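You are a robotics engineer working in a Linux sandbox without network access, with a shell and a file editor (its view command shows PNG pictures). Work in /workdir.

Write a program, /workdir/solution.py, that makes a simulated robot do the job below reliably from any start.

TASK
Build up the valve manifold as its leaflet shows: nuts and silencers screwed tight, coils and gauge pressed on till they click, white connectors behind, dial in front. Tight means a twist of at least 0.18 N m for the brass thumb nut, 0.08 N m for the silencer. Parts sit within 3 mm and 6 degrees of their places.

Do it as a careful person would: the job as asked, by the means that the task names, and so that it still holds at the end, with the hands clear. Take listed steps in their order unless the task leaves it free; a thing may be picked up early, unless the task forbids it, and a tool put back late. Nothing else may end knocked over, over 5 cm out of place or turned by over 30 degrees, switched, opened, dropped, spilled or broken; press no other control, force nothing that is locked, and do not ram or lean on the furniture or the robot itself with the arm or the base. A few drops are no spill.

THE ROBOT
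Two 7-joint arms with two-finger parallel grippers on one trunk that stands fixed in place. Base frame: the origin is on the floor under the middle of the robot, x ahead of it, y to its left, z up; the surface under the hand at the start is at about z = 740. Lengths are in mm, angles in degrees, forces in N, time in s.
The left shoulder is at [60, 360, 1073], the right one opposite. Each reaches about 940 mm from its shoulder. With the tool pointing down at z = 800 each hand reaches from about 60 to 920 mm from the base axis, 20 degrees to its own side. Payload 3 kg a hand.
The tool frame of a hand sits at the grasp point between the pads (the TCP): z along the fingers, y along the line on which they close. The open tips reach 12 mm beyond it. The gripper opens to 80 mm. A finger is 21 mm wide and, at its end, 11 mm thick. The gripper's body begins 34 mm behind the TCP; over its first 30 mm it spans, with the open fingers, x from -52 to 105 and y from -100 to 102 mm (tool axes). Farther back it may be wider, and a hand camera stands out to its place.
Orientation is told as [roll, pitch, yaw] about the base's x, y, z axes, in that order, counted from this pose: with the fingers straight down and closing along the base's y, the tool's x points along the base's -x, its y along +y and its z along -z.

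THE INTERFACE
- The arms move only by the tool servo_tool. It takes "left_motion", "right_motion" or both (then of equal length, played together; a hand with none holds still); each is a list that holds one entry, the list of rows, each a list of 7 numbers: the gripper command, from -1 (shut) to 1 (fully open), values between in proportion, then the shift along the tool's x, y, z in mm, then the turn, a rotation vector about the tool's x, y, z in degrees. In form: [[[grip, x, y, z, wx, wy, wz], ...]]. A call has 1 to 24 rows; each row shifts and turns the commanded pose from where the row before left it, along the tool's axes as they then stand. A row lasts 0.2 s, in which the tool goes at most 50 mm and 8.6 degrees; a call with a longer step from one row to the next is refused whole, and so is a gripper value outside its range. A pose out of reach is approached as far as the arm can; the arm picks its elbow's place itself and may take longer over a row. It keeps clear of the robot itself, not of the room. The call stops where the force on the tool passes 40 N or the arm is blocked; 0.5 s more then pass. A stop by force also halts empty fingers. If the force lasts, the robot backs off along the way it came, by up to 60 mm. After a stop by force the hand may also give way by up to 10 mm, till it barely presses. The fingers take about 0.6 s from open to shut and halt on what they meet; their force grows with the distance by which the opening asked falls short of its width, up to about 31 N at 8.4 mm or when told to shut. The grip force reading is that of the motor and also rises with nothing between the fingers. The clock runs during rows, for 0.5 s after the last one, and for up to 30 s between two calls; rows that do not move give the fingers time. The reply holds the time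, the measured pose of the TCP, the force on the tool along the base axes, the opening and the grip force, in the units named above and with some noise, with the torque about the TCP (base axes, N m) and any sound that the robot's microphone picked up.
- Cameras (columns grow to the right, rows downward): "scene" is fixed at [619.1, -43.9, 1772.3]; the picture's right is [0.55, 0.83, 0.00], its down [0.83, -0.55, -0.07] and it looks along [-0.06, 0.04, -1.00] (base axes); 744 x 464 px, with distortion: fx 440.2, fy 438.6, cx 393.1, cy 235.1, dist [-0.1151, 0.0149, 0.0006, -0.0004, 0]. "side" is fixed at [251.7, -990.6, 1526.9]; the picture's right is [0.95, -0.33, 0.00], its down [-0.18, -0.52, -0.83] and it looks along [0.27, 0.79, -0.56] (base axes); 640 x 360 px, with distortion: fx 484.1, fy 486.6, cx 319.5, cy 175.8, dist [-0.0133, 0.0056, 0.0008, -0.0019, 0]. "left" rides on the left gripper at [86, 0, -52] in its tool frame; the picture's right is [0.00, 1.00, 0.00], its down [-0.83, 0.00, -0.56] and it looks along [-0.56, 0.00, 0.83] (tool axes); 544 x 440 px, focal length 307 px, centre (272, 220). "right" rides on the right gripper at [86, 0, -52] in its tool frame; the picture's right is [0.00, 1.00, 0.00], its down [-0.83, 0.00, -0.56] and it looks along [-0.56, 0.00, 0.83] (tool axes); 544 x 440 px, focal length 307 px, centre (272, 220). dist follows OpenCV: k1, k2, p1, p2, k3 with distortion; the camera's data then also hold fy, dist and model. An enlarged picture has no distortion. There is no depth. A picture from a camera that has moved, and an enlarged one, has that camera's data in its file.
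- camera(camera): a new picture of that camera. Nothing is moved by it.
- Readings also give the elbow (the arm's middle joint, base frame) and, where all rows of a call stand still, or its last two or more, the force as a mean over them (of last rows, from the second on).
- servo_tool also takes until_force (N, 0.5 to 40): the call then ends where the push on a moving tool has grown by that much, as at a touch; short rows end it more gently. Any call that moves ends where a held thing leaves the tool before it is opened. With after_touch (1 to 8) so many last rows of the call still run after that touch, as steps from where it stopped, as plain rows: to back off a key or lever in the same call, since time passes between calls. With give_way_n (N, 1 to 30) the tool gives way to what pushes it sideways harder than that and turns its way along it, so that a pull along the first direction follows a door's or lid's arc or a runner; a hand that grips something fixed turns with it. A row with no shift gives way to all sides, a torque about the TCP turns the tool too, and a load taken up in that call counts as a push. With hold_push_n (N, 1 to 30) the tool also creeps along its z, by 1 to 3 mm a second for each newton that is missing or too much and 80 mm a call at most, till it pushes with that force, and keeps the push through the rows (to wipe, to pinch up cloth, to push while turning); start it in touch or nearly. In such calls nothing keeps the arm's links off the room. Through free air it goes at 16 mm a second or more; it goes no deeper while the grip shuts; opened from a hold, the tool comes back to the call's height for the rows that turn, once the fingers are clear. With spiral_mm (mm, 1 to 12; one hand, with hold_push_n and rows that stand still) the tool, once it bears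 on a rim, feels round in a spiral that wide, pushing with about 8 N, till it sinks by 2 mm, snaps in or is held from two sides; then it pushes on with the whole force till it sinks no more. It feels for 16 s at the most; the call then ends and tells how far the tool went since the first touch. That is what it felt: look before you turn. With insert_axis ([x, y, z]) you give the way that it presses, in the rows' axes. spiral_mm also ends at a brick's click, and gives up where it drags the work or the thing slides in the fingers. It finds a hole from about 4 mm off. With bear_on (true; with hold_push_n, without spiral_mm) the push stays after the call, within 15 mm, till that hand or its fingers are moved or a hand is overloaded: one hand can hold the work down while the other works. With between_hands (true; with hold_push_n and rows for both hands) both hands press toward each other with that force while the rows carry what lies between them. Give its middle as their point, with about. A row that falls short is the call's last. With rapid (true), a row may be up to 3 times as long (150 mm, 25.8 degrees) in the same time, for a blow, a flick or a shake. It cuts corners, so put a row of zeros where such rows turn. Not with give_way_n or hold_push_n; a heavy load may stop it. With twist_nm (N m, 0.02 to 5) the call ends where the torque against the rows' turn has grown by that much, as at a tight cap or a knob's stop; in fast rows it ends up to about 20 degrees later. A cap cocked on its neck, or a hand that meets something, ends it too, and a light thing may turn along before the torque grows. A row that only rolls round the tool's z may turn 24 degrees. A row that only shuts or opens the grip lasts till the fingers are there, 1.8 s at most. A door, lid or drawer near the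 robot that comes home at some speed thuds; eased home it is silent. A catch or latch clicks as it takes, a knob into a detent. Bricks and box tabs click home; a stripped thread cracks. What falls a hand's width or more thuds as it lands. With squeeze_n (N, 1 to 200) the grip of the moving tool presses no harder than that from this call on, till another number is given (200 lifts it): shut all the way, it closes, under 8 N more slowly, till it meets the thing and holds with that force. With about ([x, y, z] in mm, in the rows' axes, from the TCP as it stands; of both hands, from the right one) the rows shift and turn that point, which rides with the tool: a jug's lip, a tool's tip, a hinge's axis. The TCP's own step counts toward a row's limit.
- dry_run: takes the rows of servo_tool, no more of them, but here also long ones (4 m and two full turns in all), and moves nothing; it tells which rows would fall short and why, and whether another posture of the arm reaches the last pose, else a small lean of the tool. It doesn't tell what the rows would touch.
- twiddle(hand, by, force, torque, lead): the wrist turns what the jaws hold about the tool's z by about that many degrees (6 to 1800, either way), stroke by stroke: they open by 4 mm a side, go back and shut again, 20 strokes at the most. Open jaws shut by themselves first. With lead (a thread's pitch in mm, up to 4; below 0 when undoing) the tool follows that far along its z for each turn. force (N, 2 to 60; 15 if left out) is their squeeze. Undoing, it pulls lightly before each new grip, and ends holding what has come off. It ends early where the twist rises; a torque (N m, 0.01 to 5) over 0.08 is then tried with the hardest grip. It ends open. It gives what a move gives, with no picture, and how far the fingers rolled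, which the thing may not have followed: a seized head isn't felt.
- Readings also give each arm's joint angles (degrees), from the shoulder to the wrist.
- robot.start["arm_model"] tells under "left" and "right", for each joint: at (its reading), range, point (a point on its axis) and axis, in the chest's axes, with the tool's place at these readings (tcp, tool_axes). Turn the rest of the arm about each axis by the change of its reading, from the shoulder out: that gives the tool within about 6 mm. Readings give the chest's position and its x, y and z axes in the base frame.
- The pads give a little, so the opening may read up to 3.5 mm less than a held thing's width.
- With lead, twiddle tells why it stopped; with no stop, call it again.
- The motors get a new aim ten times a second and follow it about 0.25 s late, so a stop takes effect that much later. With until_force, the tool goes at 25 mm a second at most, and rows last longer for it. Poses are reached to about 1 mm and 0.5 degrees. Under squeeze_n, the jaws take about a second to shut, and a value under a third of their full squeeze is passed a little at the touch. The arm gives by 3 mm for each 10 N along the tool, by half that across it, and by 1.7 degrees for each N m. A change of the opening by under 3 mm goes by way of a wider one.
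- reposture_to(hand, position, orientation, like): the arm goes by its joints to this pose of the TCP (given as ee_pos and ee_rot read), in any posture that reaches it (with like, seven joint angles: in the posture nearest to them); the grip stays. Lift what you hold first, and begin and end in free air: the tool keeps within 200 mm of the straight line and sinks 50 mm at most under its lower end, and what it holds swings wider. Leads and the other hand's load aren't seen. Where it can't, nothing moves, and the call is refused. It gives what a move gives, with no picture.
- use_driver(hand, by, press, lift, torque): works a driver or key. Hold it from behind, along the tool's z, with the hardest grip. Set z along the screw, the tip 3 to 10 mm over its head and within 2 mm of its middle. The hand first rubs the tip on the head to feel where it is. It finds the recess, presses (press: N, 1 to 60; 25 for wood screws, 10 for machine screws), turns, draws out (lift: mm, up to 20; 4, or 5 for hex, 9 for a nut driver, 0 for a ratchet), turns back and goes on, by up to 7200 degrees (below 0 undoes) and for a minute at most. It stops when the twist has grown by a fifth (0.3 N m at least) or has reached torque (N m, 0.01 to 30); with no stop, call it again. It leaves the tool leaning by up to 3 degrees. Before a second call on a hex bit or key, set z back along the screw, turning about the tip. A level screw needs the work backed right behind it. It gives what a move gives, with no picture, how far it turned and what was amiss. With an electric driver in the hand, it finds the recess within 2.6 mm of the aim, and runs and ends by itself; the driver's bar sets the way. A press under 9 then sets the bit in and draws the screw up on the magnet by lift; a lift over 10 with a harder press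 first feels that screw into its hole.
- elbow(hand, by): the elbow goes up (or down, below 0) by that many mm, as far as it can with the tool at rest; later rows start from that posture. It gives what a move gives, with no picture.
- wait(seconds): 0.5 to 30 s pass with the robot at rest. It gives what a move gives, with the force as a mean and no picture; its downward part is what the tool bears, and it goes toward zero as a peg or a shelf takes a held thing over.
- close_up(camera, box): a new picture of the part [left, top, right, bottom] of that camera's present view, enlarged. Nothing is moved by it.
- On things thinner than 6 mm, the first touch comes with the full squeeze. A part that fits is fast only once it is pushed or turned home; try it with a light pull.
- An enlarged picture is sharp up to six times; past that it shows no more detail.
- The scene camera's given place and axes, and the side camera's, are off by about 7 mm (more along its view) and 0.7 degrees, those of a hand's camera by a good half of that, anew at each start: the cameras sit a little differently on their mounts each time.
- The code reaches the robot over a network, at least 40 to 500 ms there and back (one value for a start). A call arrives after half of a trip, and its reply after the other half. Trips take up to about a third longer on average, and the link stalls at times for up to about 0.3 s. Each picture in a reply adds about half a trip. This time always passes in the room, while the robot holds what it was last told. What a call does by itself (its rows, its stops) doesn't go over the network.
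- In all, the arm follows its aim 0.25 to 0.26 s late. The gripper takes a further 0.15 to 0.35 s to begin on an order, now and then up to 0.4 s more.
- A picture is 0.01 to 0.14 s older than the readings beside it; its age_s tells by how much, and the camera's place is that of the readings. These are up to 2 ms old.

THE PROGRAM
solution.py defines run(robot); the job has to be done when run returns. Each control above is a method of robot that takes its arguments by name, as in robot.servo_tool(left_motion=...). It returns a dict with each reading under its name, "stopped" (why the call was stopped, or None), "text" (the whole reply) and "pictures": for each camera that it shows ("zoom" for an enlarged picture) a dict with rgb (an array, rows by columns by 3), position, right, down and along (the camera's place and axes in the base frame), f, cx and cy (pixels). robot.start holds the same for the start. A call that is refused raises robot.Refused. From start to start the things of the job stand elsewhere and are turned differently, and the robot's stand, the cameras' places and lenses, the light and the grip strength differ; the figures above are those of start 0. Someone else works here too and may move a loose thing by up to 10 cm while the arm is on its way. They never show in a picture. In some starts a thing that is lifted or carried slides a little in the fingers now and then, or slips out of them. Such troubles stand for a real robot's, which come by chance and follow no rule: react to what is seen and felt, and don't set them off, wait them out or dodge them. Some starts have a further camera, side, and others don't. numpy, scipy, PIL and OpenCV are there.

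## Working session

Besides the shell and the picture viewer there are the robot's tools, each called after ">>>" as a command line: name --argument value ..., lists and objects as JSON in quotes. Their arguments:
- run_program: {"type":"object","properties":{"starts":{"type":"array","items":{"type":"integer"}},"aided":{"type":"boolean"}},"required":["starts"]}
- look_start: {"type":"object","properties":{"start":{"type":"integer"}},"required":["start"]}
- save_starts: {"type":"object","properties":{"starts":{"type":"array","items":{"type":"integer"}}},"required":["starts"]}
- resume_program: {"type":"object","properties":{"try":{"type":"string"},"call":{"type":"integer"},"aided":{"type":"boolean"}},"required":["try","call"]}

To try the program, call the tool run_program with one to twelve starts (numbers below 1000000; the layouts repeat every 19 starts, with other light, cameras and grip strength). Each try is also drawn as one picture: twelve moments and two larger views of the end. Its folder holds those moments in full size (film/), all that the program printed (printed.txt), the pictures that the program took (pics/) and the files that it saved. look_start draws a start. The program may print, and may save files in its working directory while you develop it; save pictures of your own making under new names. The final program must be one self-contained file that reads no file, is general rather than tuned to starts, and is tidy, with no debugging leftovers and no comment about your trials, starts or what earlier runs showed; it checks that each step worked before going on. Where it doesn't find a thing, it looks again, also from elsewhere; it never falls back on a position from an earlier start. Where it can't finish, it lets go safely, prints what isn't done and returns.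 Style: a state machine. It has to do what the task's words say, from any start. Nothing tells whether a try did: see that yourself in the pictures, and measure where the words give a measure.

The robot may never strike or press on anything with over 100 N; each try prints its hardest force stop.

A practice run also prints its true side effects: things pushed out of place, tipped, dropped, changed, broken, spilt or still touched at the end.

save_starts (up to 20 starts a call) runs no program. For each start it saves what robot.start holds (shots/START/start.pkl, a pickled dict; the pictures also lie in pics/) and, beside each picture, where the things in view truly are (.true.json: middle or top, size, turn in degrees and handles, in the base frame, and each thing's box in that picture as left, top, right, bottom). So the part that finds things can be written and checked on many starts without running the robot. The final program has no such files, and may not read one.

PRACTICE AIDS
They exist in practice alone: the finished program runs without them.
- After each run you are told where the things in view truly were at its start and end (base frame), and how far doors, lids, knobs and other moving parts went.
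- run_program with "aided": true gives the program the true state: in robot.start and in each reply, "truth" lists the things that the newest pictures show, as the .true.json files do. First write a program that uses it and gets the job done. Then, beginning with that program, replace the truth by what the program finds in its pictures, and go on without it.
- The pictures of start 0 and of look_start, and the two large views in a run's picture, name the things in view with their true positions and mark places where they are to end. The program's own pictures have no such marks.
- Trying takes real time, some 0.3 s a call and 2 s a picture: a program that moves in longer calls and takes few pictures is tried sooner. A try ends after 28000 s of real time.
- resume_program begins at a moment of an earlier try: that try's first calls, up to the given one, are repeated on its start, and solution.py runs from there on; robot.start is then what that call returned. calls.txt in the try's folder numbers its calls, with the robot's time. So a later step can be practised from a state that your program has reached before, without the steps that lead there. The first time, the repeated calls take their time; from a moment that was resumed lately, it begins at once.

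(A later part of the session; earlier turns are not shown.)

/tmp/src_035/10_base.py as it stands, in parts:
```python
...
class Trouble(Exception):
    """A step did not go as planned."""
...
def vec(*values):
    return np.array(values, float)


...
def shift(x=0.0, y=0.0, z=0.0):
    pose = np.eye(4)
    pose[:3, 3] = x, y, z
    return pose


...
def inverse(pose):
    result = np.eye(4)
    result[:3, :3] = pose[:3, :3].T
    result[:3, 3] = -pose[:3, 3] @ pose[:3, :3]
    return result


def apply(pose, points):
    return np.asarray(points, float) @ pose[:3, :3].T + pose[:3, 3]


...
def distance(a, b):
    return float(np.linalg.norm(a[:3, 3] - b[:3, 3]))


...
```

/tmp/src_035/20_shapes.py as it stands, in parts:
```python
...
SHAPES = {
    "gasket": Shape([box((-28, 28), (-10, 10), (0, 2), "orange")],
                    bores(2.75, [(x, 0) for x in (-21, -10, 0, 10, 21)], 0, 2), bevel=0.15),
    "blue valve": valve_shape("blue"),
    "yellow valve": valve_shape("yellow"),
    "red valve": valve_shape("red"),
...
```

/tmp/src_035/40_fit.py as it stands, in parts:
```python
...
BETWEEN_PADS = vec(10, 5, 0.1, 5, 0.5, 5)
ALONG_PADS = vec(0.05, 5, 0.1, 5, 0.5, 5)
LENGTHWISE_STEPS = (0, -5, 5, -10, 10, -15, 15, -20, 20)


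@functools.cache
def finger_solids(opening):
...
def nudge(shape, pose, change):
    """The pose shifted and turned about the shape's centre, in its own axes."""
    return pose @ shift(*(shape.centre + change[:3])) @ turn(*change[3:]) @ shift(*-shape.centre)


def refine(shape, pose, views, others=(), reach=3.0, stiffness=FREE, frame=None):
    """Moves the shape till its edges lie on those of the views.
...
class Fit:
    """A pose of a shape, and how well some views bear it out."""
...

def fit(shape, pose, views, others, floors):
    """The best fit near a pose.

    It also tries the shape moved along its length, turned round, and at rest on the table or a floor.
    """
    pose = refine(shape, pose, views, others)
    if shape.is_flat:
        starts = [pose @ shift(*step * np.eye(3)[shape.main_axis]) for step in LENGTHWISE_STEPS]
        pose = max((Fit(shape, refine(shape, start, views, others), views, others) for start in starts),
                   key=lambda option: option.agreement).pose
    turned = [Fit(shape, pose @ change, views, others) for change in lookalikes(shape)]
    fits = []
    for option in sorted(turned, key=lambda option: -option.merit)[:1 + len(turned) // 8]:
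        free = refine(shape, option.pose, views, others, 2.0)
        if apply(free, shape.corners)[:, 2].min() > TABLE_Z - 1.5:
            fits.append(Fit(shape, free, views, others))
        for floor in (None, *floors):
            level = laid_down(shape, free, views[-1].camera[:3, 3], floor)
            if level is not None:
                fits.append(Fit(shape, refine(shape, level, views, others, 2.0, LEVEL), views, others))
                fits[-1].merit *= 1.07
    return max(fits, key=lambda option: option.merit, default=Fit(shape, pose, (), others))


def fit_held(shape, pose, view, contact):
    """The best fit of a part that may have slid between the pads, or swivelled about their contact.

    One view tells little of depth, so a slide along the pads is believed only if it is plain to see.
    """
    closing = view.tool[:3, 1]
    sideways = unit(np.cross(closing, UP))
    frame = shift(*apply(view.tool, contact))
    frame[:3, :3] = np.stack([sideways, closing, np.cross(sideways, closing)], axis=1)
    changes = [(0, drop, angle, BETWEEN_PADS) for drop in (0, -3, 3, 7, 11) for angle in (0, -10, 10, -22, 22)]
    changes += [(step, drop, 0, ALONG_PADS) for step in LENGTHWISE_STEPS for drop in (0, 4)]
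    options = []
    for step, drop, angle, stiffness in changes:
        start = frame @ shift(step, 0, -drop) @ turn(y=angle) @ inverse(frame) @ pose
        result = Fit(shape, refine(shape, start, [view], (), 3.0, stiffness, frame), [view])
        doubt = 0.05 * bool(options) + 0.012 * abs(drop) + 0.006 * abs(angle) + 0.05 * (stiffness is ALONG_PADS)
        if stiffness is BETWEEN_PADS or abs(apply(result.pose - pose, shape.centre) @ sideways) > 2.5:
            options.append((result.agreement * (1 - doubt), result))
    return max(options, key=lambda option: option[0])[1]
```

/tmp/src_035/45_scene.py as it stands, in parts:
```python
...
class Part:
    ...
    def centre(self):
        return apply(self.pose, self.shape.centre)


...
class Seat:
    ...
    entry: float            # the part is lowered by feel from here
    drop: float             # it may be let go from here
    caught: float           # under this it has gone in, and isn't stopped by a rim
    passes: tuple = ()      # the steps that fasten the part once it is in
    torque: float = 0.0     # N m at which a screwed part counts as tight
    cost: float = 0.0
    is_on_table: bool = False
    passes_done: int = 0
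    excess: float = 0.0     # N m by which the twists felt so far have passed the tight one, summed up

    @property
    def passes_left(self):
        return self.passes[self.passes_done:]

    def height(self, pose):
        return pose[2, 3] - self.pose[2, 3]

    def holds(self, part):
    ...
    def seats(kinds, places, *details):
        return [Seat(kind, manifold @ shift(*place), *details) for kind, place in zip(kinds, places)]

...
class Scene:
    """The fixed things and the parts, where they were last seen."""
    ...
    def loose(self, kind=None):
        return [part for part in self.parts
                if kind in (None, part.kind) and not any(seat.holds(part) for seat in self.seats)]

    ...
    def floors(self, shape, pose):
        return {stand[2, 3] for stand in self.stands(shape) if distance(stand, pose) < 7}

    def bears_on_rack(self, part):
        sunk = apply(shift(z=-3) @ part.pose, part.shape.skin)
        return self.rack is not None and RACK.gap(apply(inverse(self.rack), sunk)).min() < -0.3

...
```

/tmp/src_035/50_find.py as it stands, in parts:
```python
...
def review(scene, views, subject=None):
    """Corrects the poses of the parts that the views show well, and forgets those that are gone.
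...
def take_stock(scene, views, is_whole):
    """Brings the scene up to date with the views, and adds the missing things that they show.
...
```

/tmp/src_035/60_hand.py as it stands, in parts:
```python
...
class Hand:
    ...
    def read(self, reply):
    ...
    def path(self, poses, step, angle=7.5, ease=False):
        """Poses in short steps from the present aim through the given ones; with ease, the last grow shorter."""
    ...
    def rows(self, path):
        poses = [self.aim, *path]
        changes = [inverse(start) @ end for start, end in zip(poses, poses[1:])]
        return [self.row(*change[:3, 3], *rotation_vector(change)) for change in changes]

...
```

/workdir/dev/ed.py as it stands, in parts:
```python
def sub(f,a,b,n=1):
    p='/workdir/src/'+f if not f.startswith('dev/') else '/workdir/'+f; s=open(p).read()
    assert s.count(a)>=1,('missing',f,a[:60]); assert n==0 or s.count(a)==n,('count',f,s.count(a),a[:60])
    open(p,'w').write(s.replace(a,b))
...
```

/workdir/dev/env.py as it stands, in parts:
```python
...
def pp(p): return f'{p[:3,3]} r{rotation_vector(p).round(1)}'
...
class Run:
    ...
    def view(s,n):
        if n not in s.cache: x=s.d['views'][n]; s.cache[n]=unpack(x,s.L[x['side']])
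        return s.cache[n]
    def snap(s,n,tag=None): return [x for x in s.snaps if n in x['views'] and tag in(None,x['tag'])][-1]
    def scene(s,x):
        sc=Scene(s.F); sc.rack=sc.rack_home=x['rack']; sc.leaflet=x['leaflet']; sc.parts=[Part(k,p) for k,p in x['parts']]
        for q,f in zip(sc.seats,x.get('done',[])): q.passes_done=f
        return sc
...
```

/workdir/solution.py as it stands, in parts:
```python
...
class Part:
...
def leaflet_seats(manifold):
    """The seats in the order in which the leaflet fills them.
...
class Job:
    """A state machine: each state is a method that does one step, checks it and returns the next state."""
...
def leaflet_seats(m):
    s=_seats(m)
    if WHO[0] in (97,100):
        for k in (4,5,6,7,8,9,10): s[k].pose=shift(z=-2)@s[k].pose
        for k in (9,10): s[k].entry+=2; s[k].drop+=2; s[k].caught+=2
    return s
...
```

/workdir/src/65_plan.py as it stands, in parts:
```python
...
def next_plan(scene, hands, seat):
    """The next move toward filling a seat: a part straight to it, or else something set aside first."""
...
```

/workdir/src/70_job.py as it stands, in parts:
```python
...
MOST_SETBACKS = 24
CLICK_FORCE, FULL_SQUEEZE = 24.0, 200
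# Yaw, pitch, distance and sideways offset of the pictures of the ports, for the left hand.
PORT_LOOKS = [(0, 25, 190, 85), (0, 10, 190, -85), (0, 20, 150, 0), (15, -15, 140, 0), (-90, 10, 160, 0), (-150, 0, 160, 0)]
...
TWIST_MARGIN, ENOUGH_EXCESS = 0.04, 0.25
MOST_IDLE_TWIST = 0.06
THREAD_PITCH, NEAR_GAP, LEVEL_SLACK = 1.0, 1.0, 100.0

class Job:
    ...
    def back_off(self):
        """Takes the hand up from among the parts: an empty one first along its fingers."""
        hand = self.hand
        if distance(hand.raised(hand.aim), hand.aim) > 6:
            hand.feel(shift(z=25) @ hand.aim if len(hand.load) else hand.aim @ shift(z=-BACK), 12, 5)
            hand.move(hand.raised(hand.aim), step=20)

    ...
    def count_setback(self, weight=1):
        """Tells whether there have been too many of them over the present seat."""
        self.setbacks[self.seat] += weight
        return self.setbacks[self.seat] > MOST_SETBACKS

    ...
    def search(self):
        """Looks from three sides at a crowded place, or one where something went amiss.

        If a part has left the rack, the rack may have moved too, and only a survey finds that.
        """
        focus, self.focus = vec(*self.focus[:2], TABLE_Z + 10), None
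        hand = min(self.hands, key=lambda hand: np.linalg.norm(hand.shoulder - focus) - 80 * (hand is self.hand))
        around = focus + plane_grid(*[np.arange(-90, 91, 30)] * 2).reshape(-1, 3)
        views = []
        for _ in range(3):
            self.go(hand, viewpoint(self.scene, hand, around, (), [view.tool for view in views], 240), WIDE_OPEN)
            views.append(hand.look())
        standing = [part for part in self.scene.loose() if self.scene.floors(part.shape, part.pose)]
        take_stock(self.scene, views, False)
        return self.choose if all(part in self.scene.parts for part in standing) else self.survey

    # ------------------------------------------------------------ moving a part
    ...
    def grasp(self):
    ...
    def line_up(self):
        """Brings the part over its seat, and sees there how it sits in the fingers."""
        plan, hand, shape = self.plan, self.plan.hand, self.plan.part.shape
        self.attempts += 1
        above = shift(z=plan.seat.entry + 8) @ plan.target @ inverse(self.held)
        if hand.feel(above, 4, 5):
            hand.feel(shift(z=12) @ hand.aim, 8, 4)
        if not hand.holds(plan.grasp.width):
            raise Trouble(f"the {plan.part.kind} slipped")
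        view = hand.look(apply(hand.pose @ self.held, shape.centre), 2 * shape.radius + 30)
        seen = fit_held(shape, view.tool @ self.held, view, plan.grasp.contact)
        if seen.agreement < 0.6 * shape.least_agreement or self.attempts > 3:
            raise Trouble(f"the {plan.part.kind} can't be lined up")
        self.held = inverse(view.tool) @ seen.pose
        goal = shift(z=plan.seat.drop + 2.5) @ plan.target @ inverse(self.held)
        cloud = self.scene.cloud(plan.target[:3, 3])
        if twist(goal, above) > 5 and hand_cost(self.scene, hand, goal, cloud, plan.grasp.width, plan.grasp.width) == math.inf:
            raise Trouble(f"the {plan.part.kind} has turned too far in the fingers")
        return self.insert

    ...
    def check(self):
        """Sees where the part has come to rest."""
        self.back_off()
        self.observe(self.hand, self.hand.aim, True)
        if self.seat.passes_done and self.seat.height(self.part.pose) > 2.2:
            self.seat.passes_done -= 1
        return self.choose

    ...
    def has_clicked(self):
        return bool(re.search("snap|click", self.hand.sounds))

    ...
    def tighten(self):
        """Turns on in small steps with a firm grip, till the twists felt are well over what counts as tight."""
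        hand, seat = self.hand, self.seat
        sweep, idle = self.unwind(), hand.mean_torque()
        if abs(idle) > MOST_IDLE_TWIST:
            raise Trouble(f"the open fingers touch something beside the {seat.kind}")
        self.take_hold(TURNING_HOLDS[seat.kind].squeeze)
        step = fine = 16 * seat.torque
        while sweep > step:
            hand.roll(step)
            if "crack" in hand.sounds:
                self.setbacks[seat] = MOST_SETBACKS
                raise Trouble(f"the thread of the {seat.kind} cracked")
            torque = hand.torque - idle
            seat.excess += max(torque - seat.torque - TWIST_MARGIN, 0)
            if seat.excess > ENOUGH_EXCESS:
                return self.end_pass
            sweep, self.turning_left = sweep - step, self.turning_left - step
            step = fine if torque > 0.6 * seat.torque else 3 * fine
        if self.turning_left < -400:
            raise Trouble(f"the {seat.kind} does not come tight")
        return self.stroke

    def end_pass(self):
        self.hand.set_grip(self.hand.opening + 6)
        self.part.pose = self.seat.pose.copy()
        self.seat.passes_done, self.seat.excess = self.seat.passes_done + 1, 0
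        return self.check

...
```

```bash
cd /workdir; cat > /tmp/e.py <<'E'
exec(open('/workdir/dev/ed.py').read())
sub('40_fit.py','''LENGTHWISE_STEPS = (0, -5, 5, -10, 10, -15, 15, -20, 20)
''','''LENGTHWISE_STEPS = (0, -5, 5, -10, 10, -15, 15, -20, 20)
FAR_STEPS = [sign * step for step in range(30, 91, 10) for sign in (-1, 1)]
PLAIN_BAR_AGREEMENT = 0.35
''')
sub('40_fit.py','''def fit(shape, pose, views, others, floors):
''','''def bar_pose(pose, views, others):
    """The given pose of the bar, unless the views plainly show it farther along or with one end propped up."""
    shape = SHAPES["bar"]
    if Fit(shape, pose, views, others).agreement > PLAIN_BAR_AGREEMENT:
        return pose
    starts = [shift(z=rise) @ nudge(shape, pose, vec(0, step, 0, pitch, 0, 0))
              for step, pitch, rise in itertools.product((0, -45, 45), range(-20, 21, 10), (0, 6, 12))]
    best = max((Fit(shape, refine(shape, start, views, others, 6.0), views, others) for start in starts),
               key=lambda option: option.agreement)
    return best.pose if best.agreement > PLAIN_BAR_AGREEMENT else pose


def fit(shape, pose, views, others, floors):
''')
sub('40_fit.py','''    pose = refine(shape, pose, views, others)
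    if shape.is_flat:
''','''    pose = refine(shape, pose, views, others)
    if shape is SHAPES["bar"]:
        pose = bar_pose(pose, views, others)
    if shape.is_flat:
''')
sub('40_fit.py','''    options = []
    for step, drop, angle, stiffness in changes:
''','''    changes += [(step, 0, 0, ALONG_PADS) for step in FAR_STEPS if shape is SHAPES["bar"]]
    options = []
    for step, drop, angle, stiffness in changes:
''')
sub('40_fit.py','''        if stiffness is BETWEEN_PADS or abs(''','''        doubt += 0.12 * (step in FAR_STEPS)
        if stiffness is BETWEEN_PADS or abs(''')
sub('70_job.py','''        self.held = inverse(view.tool) @ seen.pose
''','''        if np.linalg.norm(apply(seen.pose - view.tool @ self.held, shape.centre)) > MOST_SLIDE:
            raise Trouble(f"the {plan.part.kind} sits too far along in the fingers")
        self.held = inverse(view.tool) @ seen.pose
''')
sub('70_job.py','''CLICK_FORCE, FULL_SQUEEZE = 24.0, 200
''','''CLICK_FORCE, FULL_SQUEEZE, MOST_SLIDE = 24.0, 200, 24.0
''')
sub('45_scene.py','''    excess: float = 0.0     # N m by which the twists felt so far have passed the tight one, summed up
''','''    twists: list = dataclasses.field(default_factory=list)     # N m, as felt so far while tightening
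''')
sub('70_job.py','''            torque = hand.torque - idle
            seat.excess += max(torque - seat.torque - TWIST_MARGIN, 0)
            if seat.excess > ENOUGH_EXCESS:
                return self.end_pass
            sweep, self.turning_left = sweep - step, self.turning_left - step
            step = fine if torque > 0.6 * seat.torque else 3 * fine
        if self.turning_left < -400:
            raise Trouble(f"the {seat.kind} does not come tight")
        return self.stroke
''','''            seat.twists.append(hand.torque - idle)
            if np.maximum(np.array(seat.twists) - seat.torque - TWIST_MARGIN, 0).sum() > ENOUGH_EXCESS:
                return self.end_pass
            sweep, self.turning_left = sweep - step, self.turning_left - step
            step = fine if seat.twists[-1] > 0.6 * seat.torque else 3 * fine
        return self.stroke if self.turning_left > -400 else self.judge_twist

    def judge_twist(self):
        """The fingers have gone on past the thread's end, so they slip; the peaks of the twist tell if that was enough."""
        seat = self.seat
        peak, seat.twists = np.mean(sorted(seat.twists)[-PEAK_COUNT:]), []
        if peak < seat.torque + TWIST_MARGIN / 2:
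            self.count_setback(3)
            raise Trouble(f"the {seat.kind} has come no tighter than {peak:.2f} N m")
        print(f"the fingers slip on the {seat.kind} at about {peak:.2f} N m")
        return self.end_pass
''')
sub('70_job.py','''        self.seat.passes_done, self.seat.excess = self.seat.passes_done + 1, 0
''','''        self.seat.passes_done, self.seat.twists = self.seat.passes_done + 1, []
''')
sub('70_job.py','''MOST_IDLE_TWIST = 0.06
''','''MOST_IDLE_TWIST, PEAK_COUNT = 0.06, 5
''')
E
python /tmp/e.py; grep -n "excess" src/*.py; cat > /tmp/p.py <<'E'
import re,sys,numpy as np
for run in sys.argv[1:]:
    cur=None; rows=[]
    for l in open(f'/workdir/runs/{run}/log.txt'):
        if 'start_screwing' in l: cur=None
        m=re.search(r'torque ([-\d.]+)',l)
        if m:
            if cur is None: cur=dict(pts=[],a=0); rows.append(cur)
            cur['idle']=float(m[1]); cur['on']=True; continue
        m=re.search(r'roll ([\d.]+) (\w+) yaw ([-\d.]+) T ([-\d.]+)',l)
        if m and cur and float(m[1])<10 and cur['on']: cur['a']+=float(m[1]); cur['pts'].append(float(m[4])-cur['idle'])
        elif m and cur: cur['on']=False
        if 'end_pass' in l: cur=None
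    print(run,[(round(r['a']),round(float(np.mean(sorted(r['pts'])[-5:])),3)) for r in rows])
E
python /tmp/p.py 035_start100 033_start67 035_start110 034_start76 034_start80 035_start105 035_start106 035_start108; sh dev/lg.sh 035_start106 | grep -B48 -A30 "does not come tight" | cut -c1-120 | grep -v "roll [13]\.[38] False.*T -\?0.0[0-5]"
```

```text
src/70_job.py:12:# In N m: by how much a twist must pass the tight one to count, and how much of such excess ends the tightening.
035_start100 [(1107, 0.22), (1544, 0.225), (1420, 0.239), (1510, 0.222), (1196, 0.236), (1109, 0.211), (1021, 0.203), (1177, 0.221), (1088, 0.222), (1101, 0.231), (472, 0.243), (18, 0.19), (21, 0.18)]
033_start67 [(663, 0.253), (435, 0.258), (14, 0.182), (19, 0.186)]
035_start110 [(311, 0.26), (343, 0.26), (22, 0.17), (18, 0.162)]
034_start76 [(294, 0.266), (300, 0.27), (16, 0.185), (9, 0.199)]
034_start80 [(158, 0.268), (355, 0.262), (13, 0.17), (13, 0.185)]
035_start105 [(159, 0.27), (72, 0.27), (13, 0.172), (17, 0.182)]
035_start106 [(158, 0.267), (75, 0.282), (428, 0.039), (14, 0.162), (30, 0.18)]
035_start108 [(179, 0.266), (115, 0.272), (13, 0.178), (22, 0.187)]
2361.5 roll 3.8 False yaw 129.0 T -0.06 [-1.7 1. 0. ]
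2362.4 roll 3.8 False yaw 125.2 T 0.0 [ 1.2 2.9 -0.1]
2364.2 roll 3.8 False yaw 117.4 T 0.0 [0.1 1.5 0.1]
2366.9 roll 3.8 False yaw 105.8 T 0.0 [ 0.5 0.5 -0.5]
2375.1 tighten
2382.9 torque -0.003
2384.8 grip 0 {'squeeze_n': 26} -> 20.9 25.1 [-0.2 0.4 -0.9]
2396.6 roll 3.8 False yaw 135.4 T 0.0 [ 0.8 0.1 -0.2]
2402.0 roll 3.8 False yaw 112.2 T 0.0 [0.1 0.2 3. ]
2405.6 roll 3.8 False yaw 96.8 T 0.0 [-2. -2.3 -0.1]
2406.5 roll 3.8 False yaw 92.8 T -0.08 [-0.5 -0.1 -0.2]
2411.1 TROUBLE tighten the silencer does not come tight
2417.4 search
2431.8 also silencer [185.44 -21.89 -12.69] r[ 0. -0. -171.3] d [ 3.07 -0.06 -1.43] 90.3 a 0.4 v [140, 141, 142]
2431.8 stock 17 rack [184.61 -22.23 -12.7 ] r[ 0. -0. 0.8] leaflet [236. 0. -32.] r[ 0. 18. 0.] cpu 1 v [140, 141, 142]
2431.8 joints [[11, 31, 19, 103, -13, 48, 67], [5, -22, -11, 153, -5, 49, -2]]
2431.8 start_screwing
2448.7 span right [160. 70.]
2450.9 roll 0.2 False yaw 160.4 T 0.0 [ 0.2 0.3 -0.1]
2453.0 grip 0 {'squeeze_n': 12} -> 20.9 9.0 [-0.7 0.1 -0.1]
2455.0 roll 90.0 True yaw 69.9 T 0.01 [0.9 0.5 0.6]
2455.0 tighten
2463.9 torque -0.018
2465.6 grip 0 {'squeeze_n': 26} -> 20.5 25.2 [ 2.7 2.1 -0.7]
2466.6 roll 1.3 False yaw 159.2 T 0.1 [3. 2.5 0.8]
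2467.4 roll 1.3 False yaw 157.6 T 0.07 [ 3.5 2.5 -0.4]
2468.3 roll 1.3 False yaw 156.3 T 0.12 [2.8 1.9 0.3]
2469.2 roll 1.3 False yaw 155.1 T 0.12 [0.5 3.1 0.2]
2470.2 roll 1.3 False yaw 153.8 T 0.12 [0.9 3.6 0.4]
2471.1 roll 1.3 False yaw 152.6 T 0.13 [0.3 2.8 1.7]
2472.0 roll 1.3 False yaw 151.3 T 0.12 [-0.1 3. 1.9]
2472.9 roll 1.3 False yaw 150.1 T 0.15 [0.7 3.6 2.1]
2473.9 roll 1.3 False yaw 148.9 T 0.14 [0.3 3.3 0.5]
2474.8 roll 1.3 False yaw 147.6 T 0.14 [-2.2 1.3 1.8]
2475.7 roll 1.3 False yaw 146.3 T 0.16 [0.1 3.7 1.7]
2475.7 end_pass
2489.5 SUBJ silencer [ 11.71 -124.76 0.01] r[ 0. 0. 89.3] d [-0.29 -0.76 0.01] 89.3 a 0.37 v [143, 144]
2489.5 16 silencer left cost 2.1 w 21.8 31.8 G [-3.77 0. 25.1 ] r[ 0. 157.5 0. ] lean 23 23 out cpu 4.4
2489.5 joints [[-7, 36, 35, 101, -25, 51, -20], [5, -22, -11, 153, -5, 49, -2]]
2510.0 SUBJ silencer [182.14 -21.6 -12.66] r[ 0. 0. 105.7] d [-3.3 0.3 0.02] 83.0 a 0.38 v [145, 146]
2510.0 16 silencer left cost 2.1 w 21.8 31.8 G [ 3.77 0. 25.1 ] r[-176.5 -0. 35.1] lean 22 22 out cpu 3.8
2524.4 feel 3 False miss [0.87 0.54 0.29] F [ 0.2 0.5 -1.4] w 32.0
```

```bash
cd /workdir; cat > /tmp/c.py <<'E'
exec(open('/workdir/dev/env.py').read())
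sh=SHAPES['bar']; out=[]
for r in sorted(glob.glob('/workdir/runs/03[3457]_start*')):
    R=Run(os.path.basename(r))
    for s in R.snaps:
        if s['tag']=='held' and s['kind']=='bar':
            f=fit_held(sh,s['before'],R.view(s['views'][0]),s['contact']); d=distance(f.pose,s['after'])
            if d>.3: print(r,d,f.agreement,pp(inverse(R.F)@f.pose),flush=True)
R=Run('037_start97')
for n in (44,70):
    s=[x for x in R.snaps if n in x['views']][0]; sc=R.scene(s); bar=[p for p in sc.parts if p.kind=='bar'][0]; t=time.time()
    review(sc,[R.view(k) for k in s['views']],bar); print(n,bar in sc.parts,pp(inverse(R.F)@bar.pose),round(time.time()-t))
    p=next_plan(sc,R.hands,sc.seats[8]); print(p.cost,pp(p.grasp.pose),p.seat is sc.seats[8])
E
cat > /tmp/d.py <<'E'
exec(open('/workdir/dev/env.py').read())
for name in ('035_start101','037_start97','034_start83'):
    R=Run(name); st=[s for s in R.snaps if s['tag']=='stock']
    sc=Scene(R.F); sc.leaflet=st[0]['leaflet']
    for s,whole in zip(st,(True,False)):
        t=time.time(); take_stock(sc,[R.view(k) for k in s['views']],whole)
        print(name,len(sc.parts),len(s['parts']),[p.centre.round() for p in sc.parts if p.kind=='bar'],[apply(p,(0,0,4)).round() for k,p in s['parts'] if k=='bar'],round(time.time()-t),flush=True)
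E
(OMP_NUM_THREADS=1 python /tmp/c.py > /tmp/c.out 2>&1 &  OMP_NUM_THREADS=1 python /tmp/d.py > /tmp/d.out 2>&1; wait); cat /tmp/c.out /tmp/d.out
```

```text
/workdir/runs/037_start97 50.190542979467914 0.5389295589500201 [-15.93  70.57  54.72] r[   0.4    0.2 -179.8]
44 True [-12.64  49.13  32.55] r[   0.3   30.8 -174.6] 17
1.2938903814065417 [-0.   14.65 14.27] r[-123.4  123.4    8.1] True
70 True [-12.38  49.14  32.56] r[20.1 -1.1  2.5] 17
1.303866050361509 [-0.   14.65 14.27] r[-123.4  123.4    8.1] True
035_start101 16 16 [] [] 100
035_start101 17 17 [array([747.,  48., 744.])] [array([747.,  48., 744.])] 16
037_start97 17 17 [array([719., 114., 744.])] [array([719., 114., 744.])] 80
037_start97 17 17 [array([719., 114., 744.])] [array([719., 114., 744.])] 14
034_start83 17 17 [array([666., -34., 744.])] [array([666., -34., 744.])] 98
034_start83 17 17 [array([666., -34., 744.])] [array([666., -34., 744.])] 18
```

```bash
cd /workdir; cat > /tmp/e.py <<'E'
exec(open('/workdir/dev/ed.py').read())
sub('70_job.py','''        standing = [part for part in self.scene.loose() if self.scene.floors(part.shape, part.pose)]
        take_stock(self.scene, views, False)
        return self.choose if all(part in self.scene.parts for part in standing) else self.survey
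''','''        standing = self.scene.standing()
        take_stock(self.scene, views, False)
        return self.choose if standing <= self.scene.standing() else self.survey
''')
sub('70_job.py','''If a part has left the rack, the rack may have moved too, and only a survey finds that.''','''If a part has left its hole in the rack, the rack may have moved, and only a survey finds that.''')
sub('45_scene.py','''    def bears_on_rack(self, part):
''','''    def standing(self):
        """The parts that wait upright in a hole."""
        return {part for part in self.loose() if part.shape.has_stem and self.floors(part.shape, part.pose)}

    def bears_on_rack(self, part):
''')
sub('70_job.py','''.sum() > ENOUGH_EXCESS:
                return self.end_pass
''','''.sum() > ENOUGH_EXCESS:
                print(f"the {seat.kind} is tight, with a twist of up to {max(seat.twists):.2f} N m")
                return self.end_pass
''')
sub('70_job.py','''        print(f"the fingers slip on the {seat.kind} at about {peak:.2f} N m")
''','''        print(f"the {seat.kind} is as tight as the fingers can make it, with a twist of about {peak:.2f} N m")
''')
sub('70_job.py','''        """Sees where the part has come to rest."""
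        self.back_off()
''','''        """Sees where the part has come to rest."""
        if self.has_clicked():
            print(f"the {self.part.kind} has clicked home")
        self.back_off()
''')
E
python /tmp/e.py; cat src/*.py > solution.py; python -m py_compile solution.py; python -m pyflakes solution.py 2>&1 | head; wc solution.py; awk 'length>135' solution.py | wc -l; grep -n "#" solution.py | grep -v "# ------" ; grep -n -i "start [0-9]\|trial\|debug\|truth\|pickle\|open(" solution.py; for r in runs/035_start*; do echo $r $(stat -c %y $r/calls.txt | cut -c12-19) $(tail -1 $r/log.txt); done; grep -h "heard" runs/035*/log.txt | sed 's/^[ 0-9.]*//' | sort | uniq -c | sort -rn | head
```

```text
python3.13: No module named pyflakes
  2427  14860 123472 solution.py
1
112:# Pale or glossy things show their edges less well, so less is asked of a fit to them.
287:# The room that is left to the leaflets of the workplaces to the right and the left: foot and span, from the manifold.
315:# A coil turned over like this looks the same, but doesn't click home.
804:    entry: float            # the part is lowered by feel from here
805:    drop: float             # it may be let go from here
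806:    caught: float           # under this it has gone in, and isn't stopped by a rim
807:    passes: tuple = ()      # the steps that fasten the part once it is in
808:    torque: float = 0.0     # N m at which a screwed part counts as tight
812:    twists: list = dataclasses.field(default_factory=list)     # N m, as felt so far while tightening
876:        self.leeway = 0.0       # how far a hand may be planned into things, to be tried by feel
877:        self.laid_coils = []    # how the last coil was put on the table
1186:# A finger is thin from its tip to the knuckle, and thick behind that.
1194:# The share of a hand's miss that is taken for drift of its aim; the rest is the joints' coarseness.
1214:        self.shunned = []   # poses that have failed, each with how far around it others are likely to fail too
1489:    pose: np.ndarray        # of the tool, in the part's frame
1490:    contact: np.ndarray     # the middle of where the pads touch, in the tool's frame
1494:    slack: float = 0.0      # how much wider the part may be held, when it stays askew
1497:# For each way to shut on a part: the direction in the part's frame, the width there,
1498:# the points to aim at, and how far the fingertips may pass them.
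1596:    start: np.ndarray       # the part's pose, and the same at the seat, turned to suit the grasp
1659:        # For each hand, grasp and seat the least that it can cost there; the true cost once that is known.
1937:# Yaw, pitch, distance and sideways offset of the pictures of the ports, for the left hand.
1939:# Place over the manifold and pitch of the pictures of the whole bench, for the left hand.
1941:# The width across a screwed part, the height over its seat at which the TCP turns it, and the squeeze to tighten it.
1944:# In N m: by how much a twist must pass the tight one to count, and how much of such excess ends the tightening.
runs/035_start100 00:00:00 7338.5 END real 9098
runs/035_start101 00:00:00 3092.4 END real 4734
runs/035_start105 00:00:00 2097.7 END real 2658
runs/035_start106 00:00:00 2707.7 END real 3465
runs/035_start108 00:00:00 2209.2 END real 3099
runs/035_start109 00:00:00 1949.4 END real 4546
runs/035_start110 00:00:00 2190.6 END real 2909
runs/035_start111 00:00:00 2638.8 END real 4276
runs/035_start95 00:00:00 2010.5 END real 2694
runs/035_start96 00:00:00 2233.1 END real 3012
runs/035_start97 00:00:00 2217.4 END real 2782
runs/035_start98 00:00:00 2137.9 END real 2722
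     40 text ['heard: snap']
      1 text ['heard: thud, thud']
      1 text ['heard: thud']
      1 at [0.72 0.37 0.99] r[ 0.1  0.1 -0.1] heard: snap
      1 at [0.55 0.06 0.3 ] r[ 0.3 -0.1 -0.1] heard: snap
      1 at [0.46 0.21 0.21] r[ 0.  -0.2  0.1] heard: snap
      1 at [0.42 0.02 0.77] r[ 0.  -0.4 -0. ] heard: snap
      1 at [0.37 0.24 0.84] r[ 0.1 -0.4  0.1] heard: snap
      1 at [0.23 0.12 0.49] r[ 0.1 -0.1 -0.1] heard: snap
      1 at [0.19 0.75 0.15] r[-0.1 -0.  -0.2] heard: snap
```

```bash
cd /workdir; sed -n '/def stroke/,/def recover/p' src/70_job.py; diff -r /tmp/src_035 src | grep -c '^[<>]'
```

```text
    def stroke(self):
        """Runs the part down its thread with a light grip, till it meets what it clamps."""
        if self.turning_left > 0:
            sweep = min(self.unwind(), self.turning_left)
            self.take_hold(12)
            if not self.hand.roll(sweep, twist_nm=0.08):
                self.turning_left -= sweep
                return self.stroke
        return {"near": self.end_pass, "level": self.slacken, "tighten": self.tighten}[self.seat.passes_left[0]]

    def slacken(self):
        """Turns a nut back a little, so that the other one can pull the bar level."""
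        angle = min(self.unwind(), LEVEL_SLACK)
        self.hand.roll(angle)
        self.take_hold(FULL_SQUEEZE)
        self.hand.roll(-angle)
        return self.end_pass

    def tighten(self):
        """Turns on in small steps with a firm grip, till the twists felt are well over what counts as tight."""
        hand, seat = self.hand, self.seat
        sweep, idle = self.unwind(), hand.mean_torque()
        if abs(idle) > MOST_IDLE_TWIST:
            raise Trouble(f"the open fingers touch something beside the {seat.kind}")
        self.take_hold(TURNING_HOLDS[seat.kind].squeeze)
        step = fine = 16 * seat.torque
        while sweep > step:
            hand.roll(step)
            if "crack" in hand.sounds:
                self.setbacks[seat] = MOST_SETBACKS
                raise Trouble(f"the thread of the {seat.kind} cracked")
            seat.twists.append(hand.torque - idle)
            if np.maximum(np.array(seat.twists) - seat.torque - TWIST_MARGIN, 0).sum() > ENOUGH_EXCESS:
                print(f"the {seat.kind} is tight, with a twist of up to {max(seat.twists):.2f} N m")
                return self.end_pass
            sweep, self.turning_left = sweep - step, self.turning_left - step
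            step = fine if seat.twists[-1] > 0.6 * seat.torque else 3 * fine
        return self.stroke if self.turning_left > -400 else self.judge_twist

    def judge_twist(self):
        """The fingers have gone on past the thread's end, so they slip; the peaks of the twist tell if that was enough."""
        seat = self.seat
        peak, seat.twists = np.mean(sorted(seat.twists)[-PEAK_COUNT:]), []
        if peak < seat.torque + TWIST_MARGIN / 2:
            self.count_setback(3)
            raise Trouble(f"the {seat.kind} has come no tighter than {peak:.2f} N m")
        print(f"the {seat.kind} is as tight as the fingers can make it, with a twist of about {peak:.2f} N m")
        return self.end_pass

    def end_pass(self):
        self.hand.set_grip(self.hand.opening + 6)
        self.part.pose = self.seat.pose.copy()
        self.seat.passes_done, self.seat.twists = self.seat.passes_done + 1, []
        return self.check

    # ------------------------------------------------------------ setbacks and the end

    def recover(self):
71
```

```bash
cd /workdir; cat > /tmp/c.py <<'E'
exec(open('/workdir/dev/env.py').read())
R=Run('037_start109'); s=R.snap(53,'stock'); sc=R.scene(s); print([(p.kind,p.centre.round()) for p in sc.standing()])
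s=R.snap(21,'stock'); sc=R.scene(s); print([(p.kind,p.centre.round()) for p in sc.standing()])
import dis,builtins,types,importlib.util
spec=importlib.util.spec_from_file_location('sol','/workdir/solution.py'); m=importlib.util.module_from_spec(spec); sys.modules['sol']=m; spec.loader.exec_module(m)
src=open('/workdir/solution.py').read()
def walk(c):
    for i in dis.get_instructions(c):
        if i.opname=='LOAD_GLOBAL' and not hasattr(m,i.argval) and not hasattr(builtins,i.argval): print('UNDEF',c.co_name,i.argval)
    for k in c.co_consts:
        if isinstance(k,types.CodeType): walk(k)
walk(compile(src,'s','exec'))
for n in vars(m):
    if not n.startswith('__') and len(re.findall(r'\b'+n+r'\b',src))<2: print('unused',n)
for n in set(re.findall(r'def (\w+)',src)):
    if len(re.findall(r'\b'+n+r'\b',src))<2: print('unused def',n)
class H:
    sounds=''; torque=0; opening=25; k=0; stopped=None
    def mean_torque(s): return 0.0
    def roll(s,a,**k): s.k+=a; s.torque=F(s.k); return False
    def set_grip(s,*a,**k): pass
    def holds(s,w): return True
for F in (lambda a:a/300,lambda a:.1+.11*math.sin(a/5.7),lambda a:.05+.1*math.sin(a/5.7)):
    j=m.Job.__new__(m.Job); j.hand=H(); j.seat=m.leaflet_seats(np.eye(4))[9]; j.seat.passes_done=1; j.unwind=lambda:280; j.turning_left=0; j.setbacks=collections.Counter(); j.part=m.Part('nut',np.eye(4))
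    st=j.tighten
    try:
        while st.__name__!='check': st=st()
        print(j.seat.passes_done,j.seat.twists,round(j.hand.k))
    except m.Trouble as e: print(e,j.setbacks.values())
E
OMP_NUM_THREADS=1 python /tmp/c.py; awk 'length>130{print FILENAME": "FNR": "length}' src/*.py; md5sum solution.py; cp -r src /tmp/src_038
```

```text
[('gauge', array([ 672., -217.,  792.])), ('silencer', array([ 829., -147.,  773.])), ('silencer', array([829., -95., 773.]))]
[('silencer', array([830., -94., 773.])), ('silencer', array([ 830., -146.,  773.])), ('gauge', array([831., -35., 779.]))]
the nut is tight, with a twist of up to 0.29 N m
2 [] 86
the nut is as tight as the fingers can make it, with a twist of about 0.21 N m
2 [] 556
the nut has come no tighter than 0.15 N m dict_values([3])
src/40_fit.py: 28: 131
src/60_hand.py: 234: 136
f0a38f53b97245f246a6274f65e0d661  solution.py
```

```bash
cd /workdir; md5sum solution.py; wc -l solution.py; python3 -m py_compile solution.py && echo ok; ls runs | tail -5
```

```text
f0a38f53b97245f246a6274f65e0d661  solution.py
2427 solution.py
ok
035_start98
037_start100
037_start101
037_start109
037_start97
```

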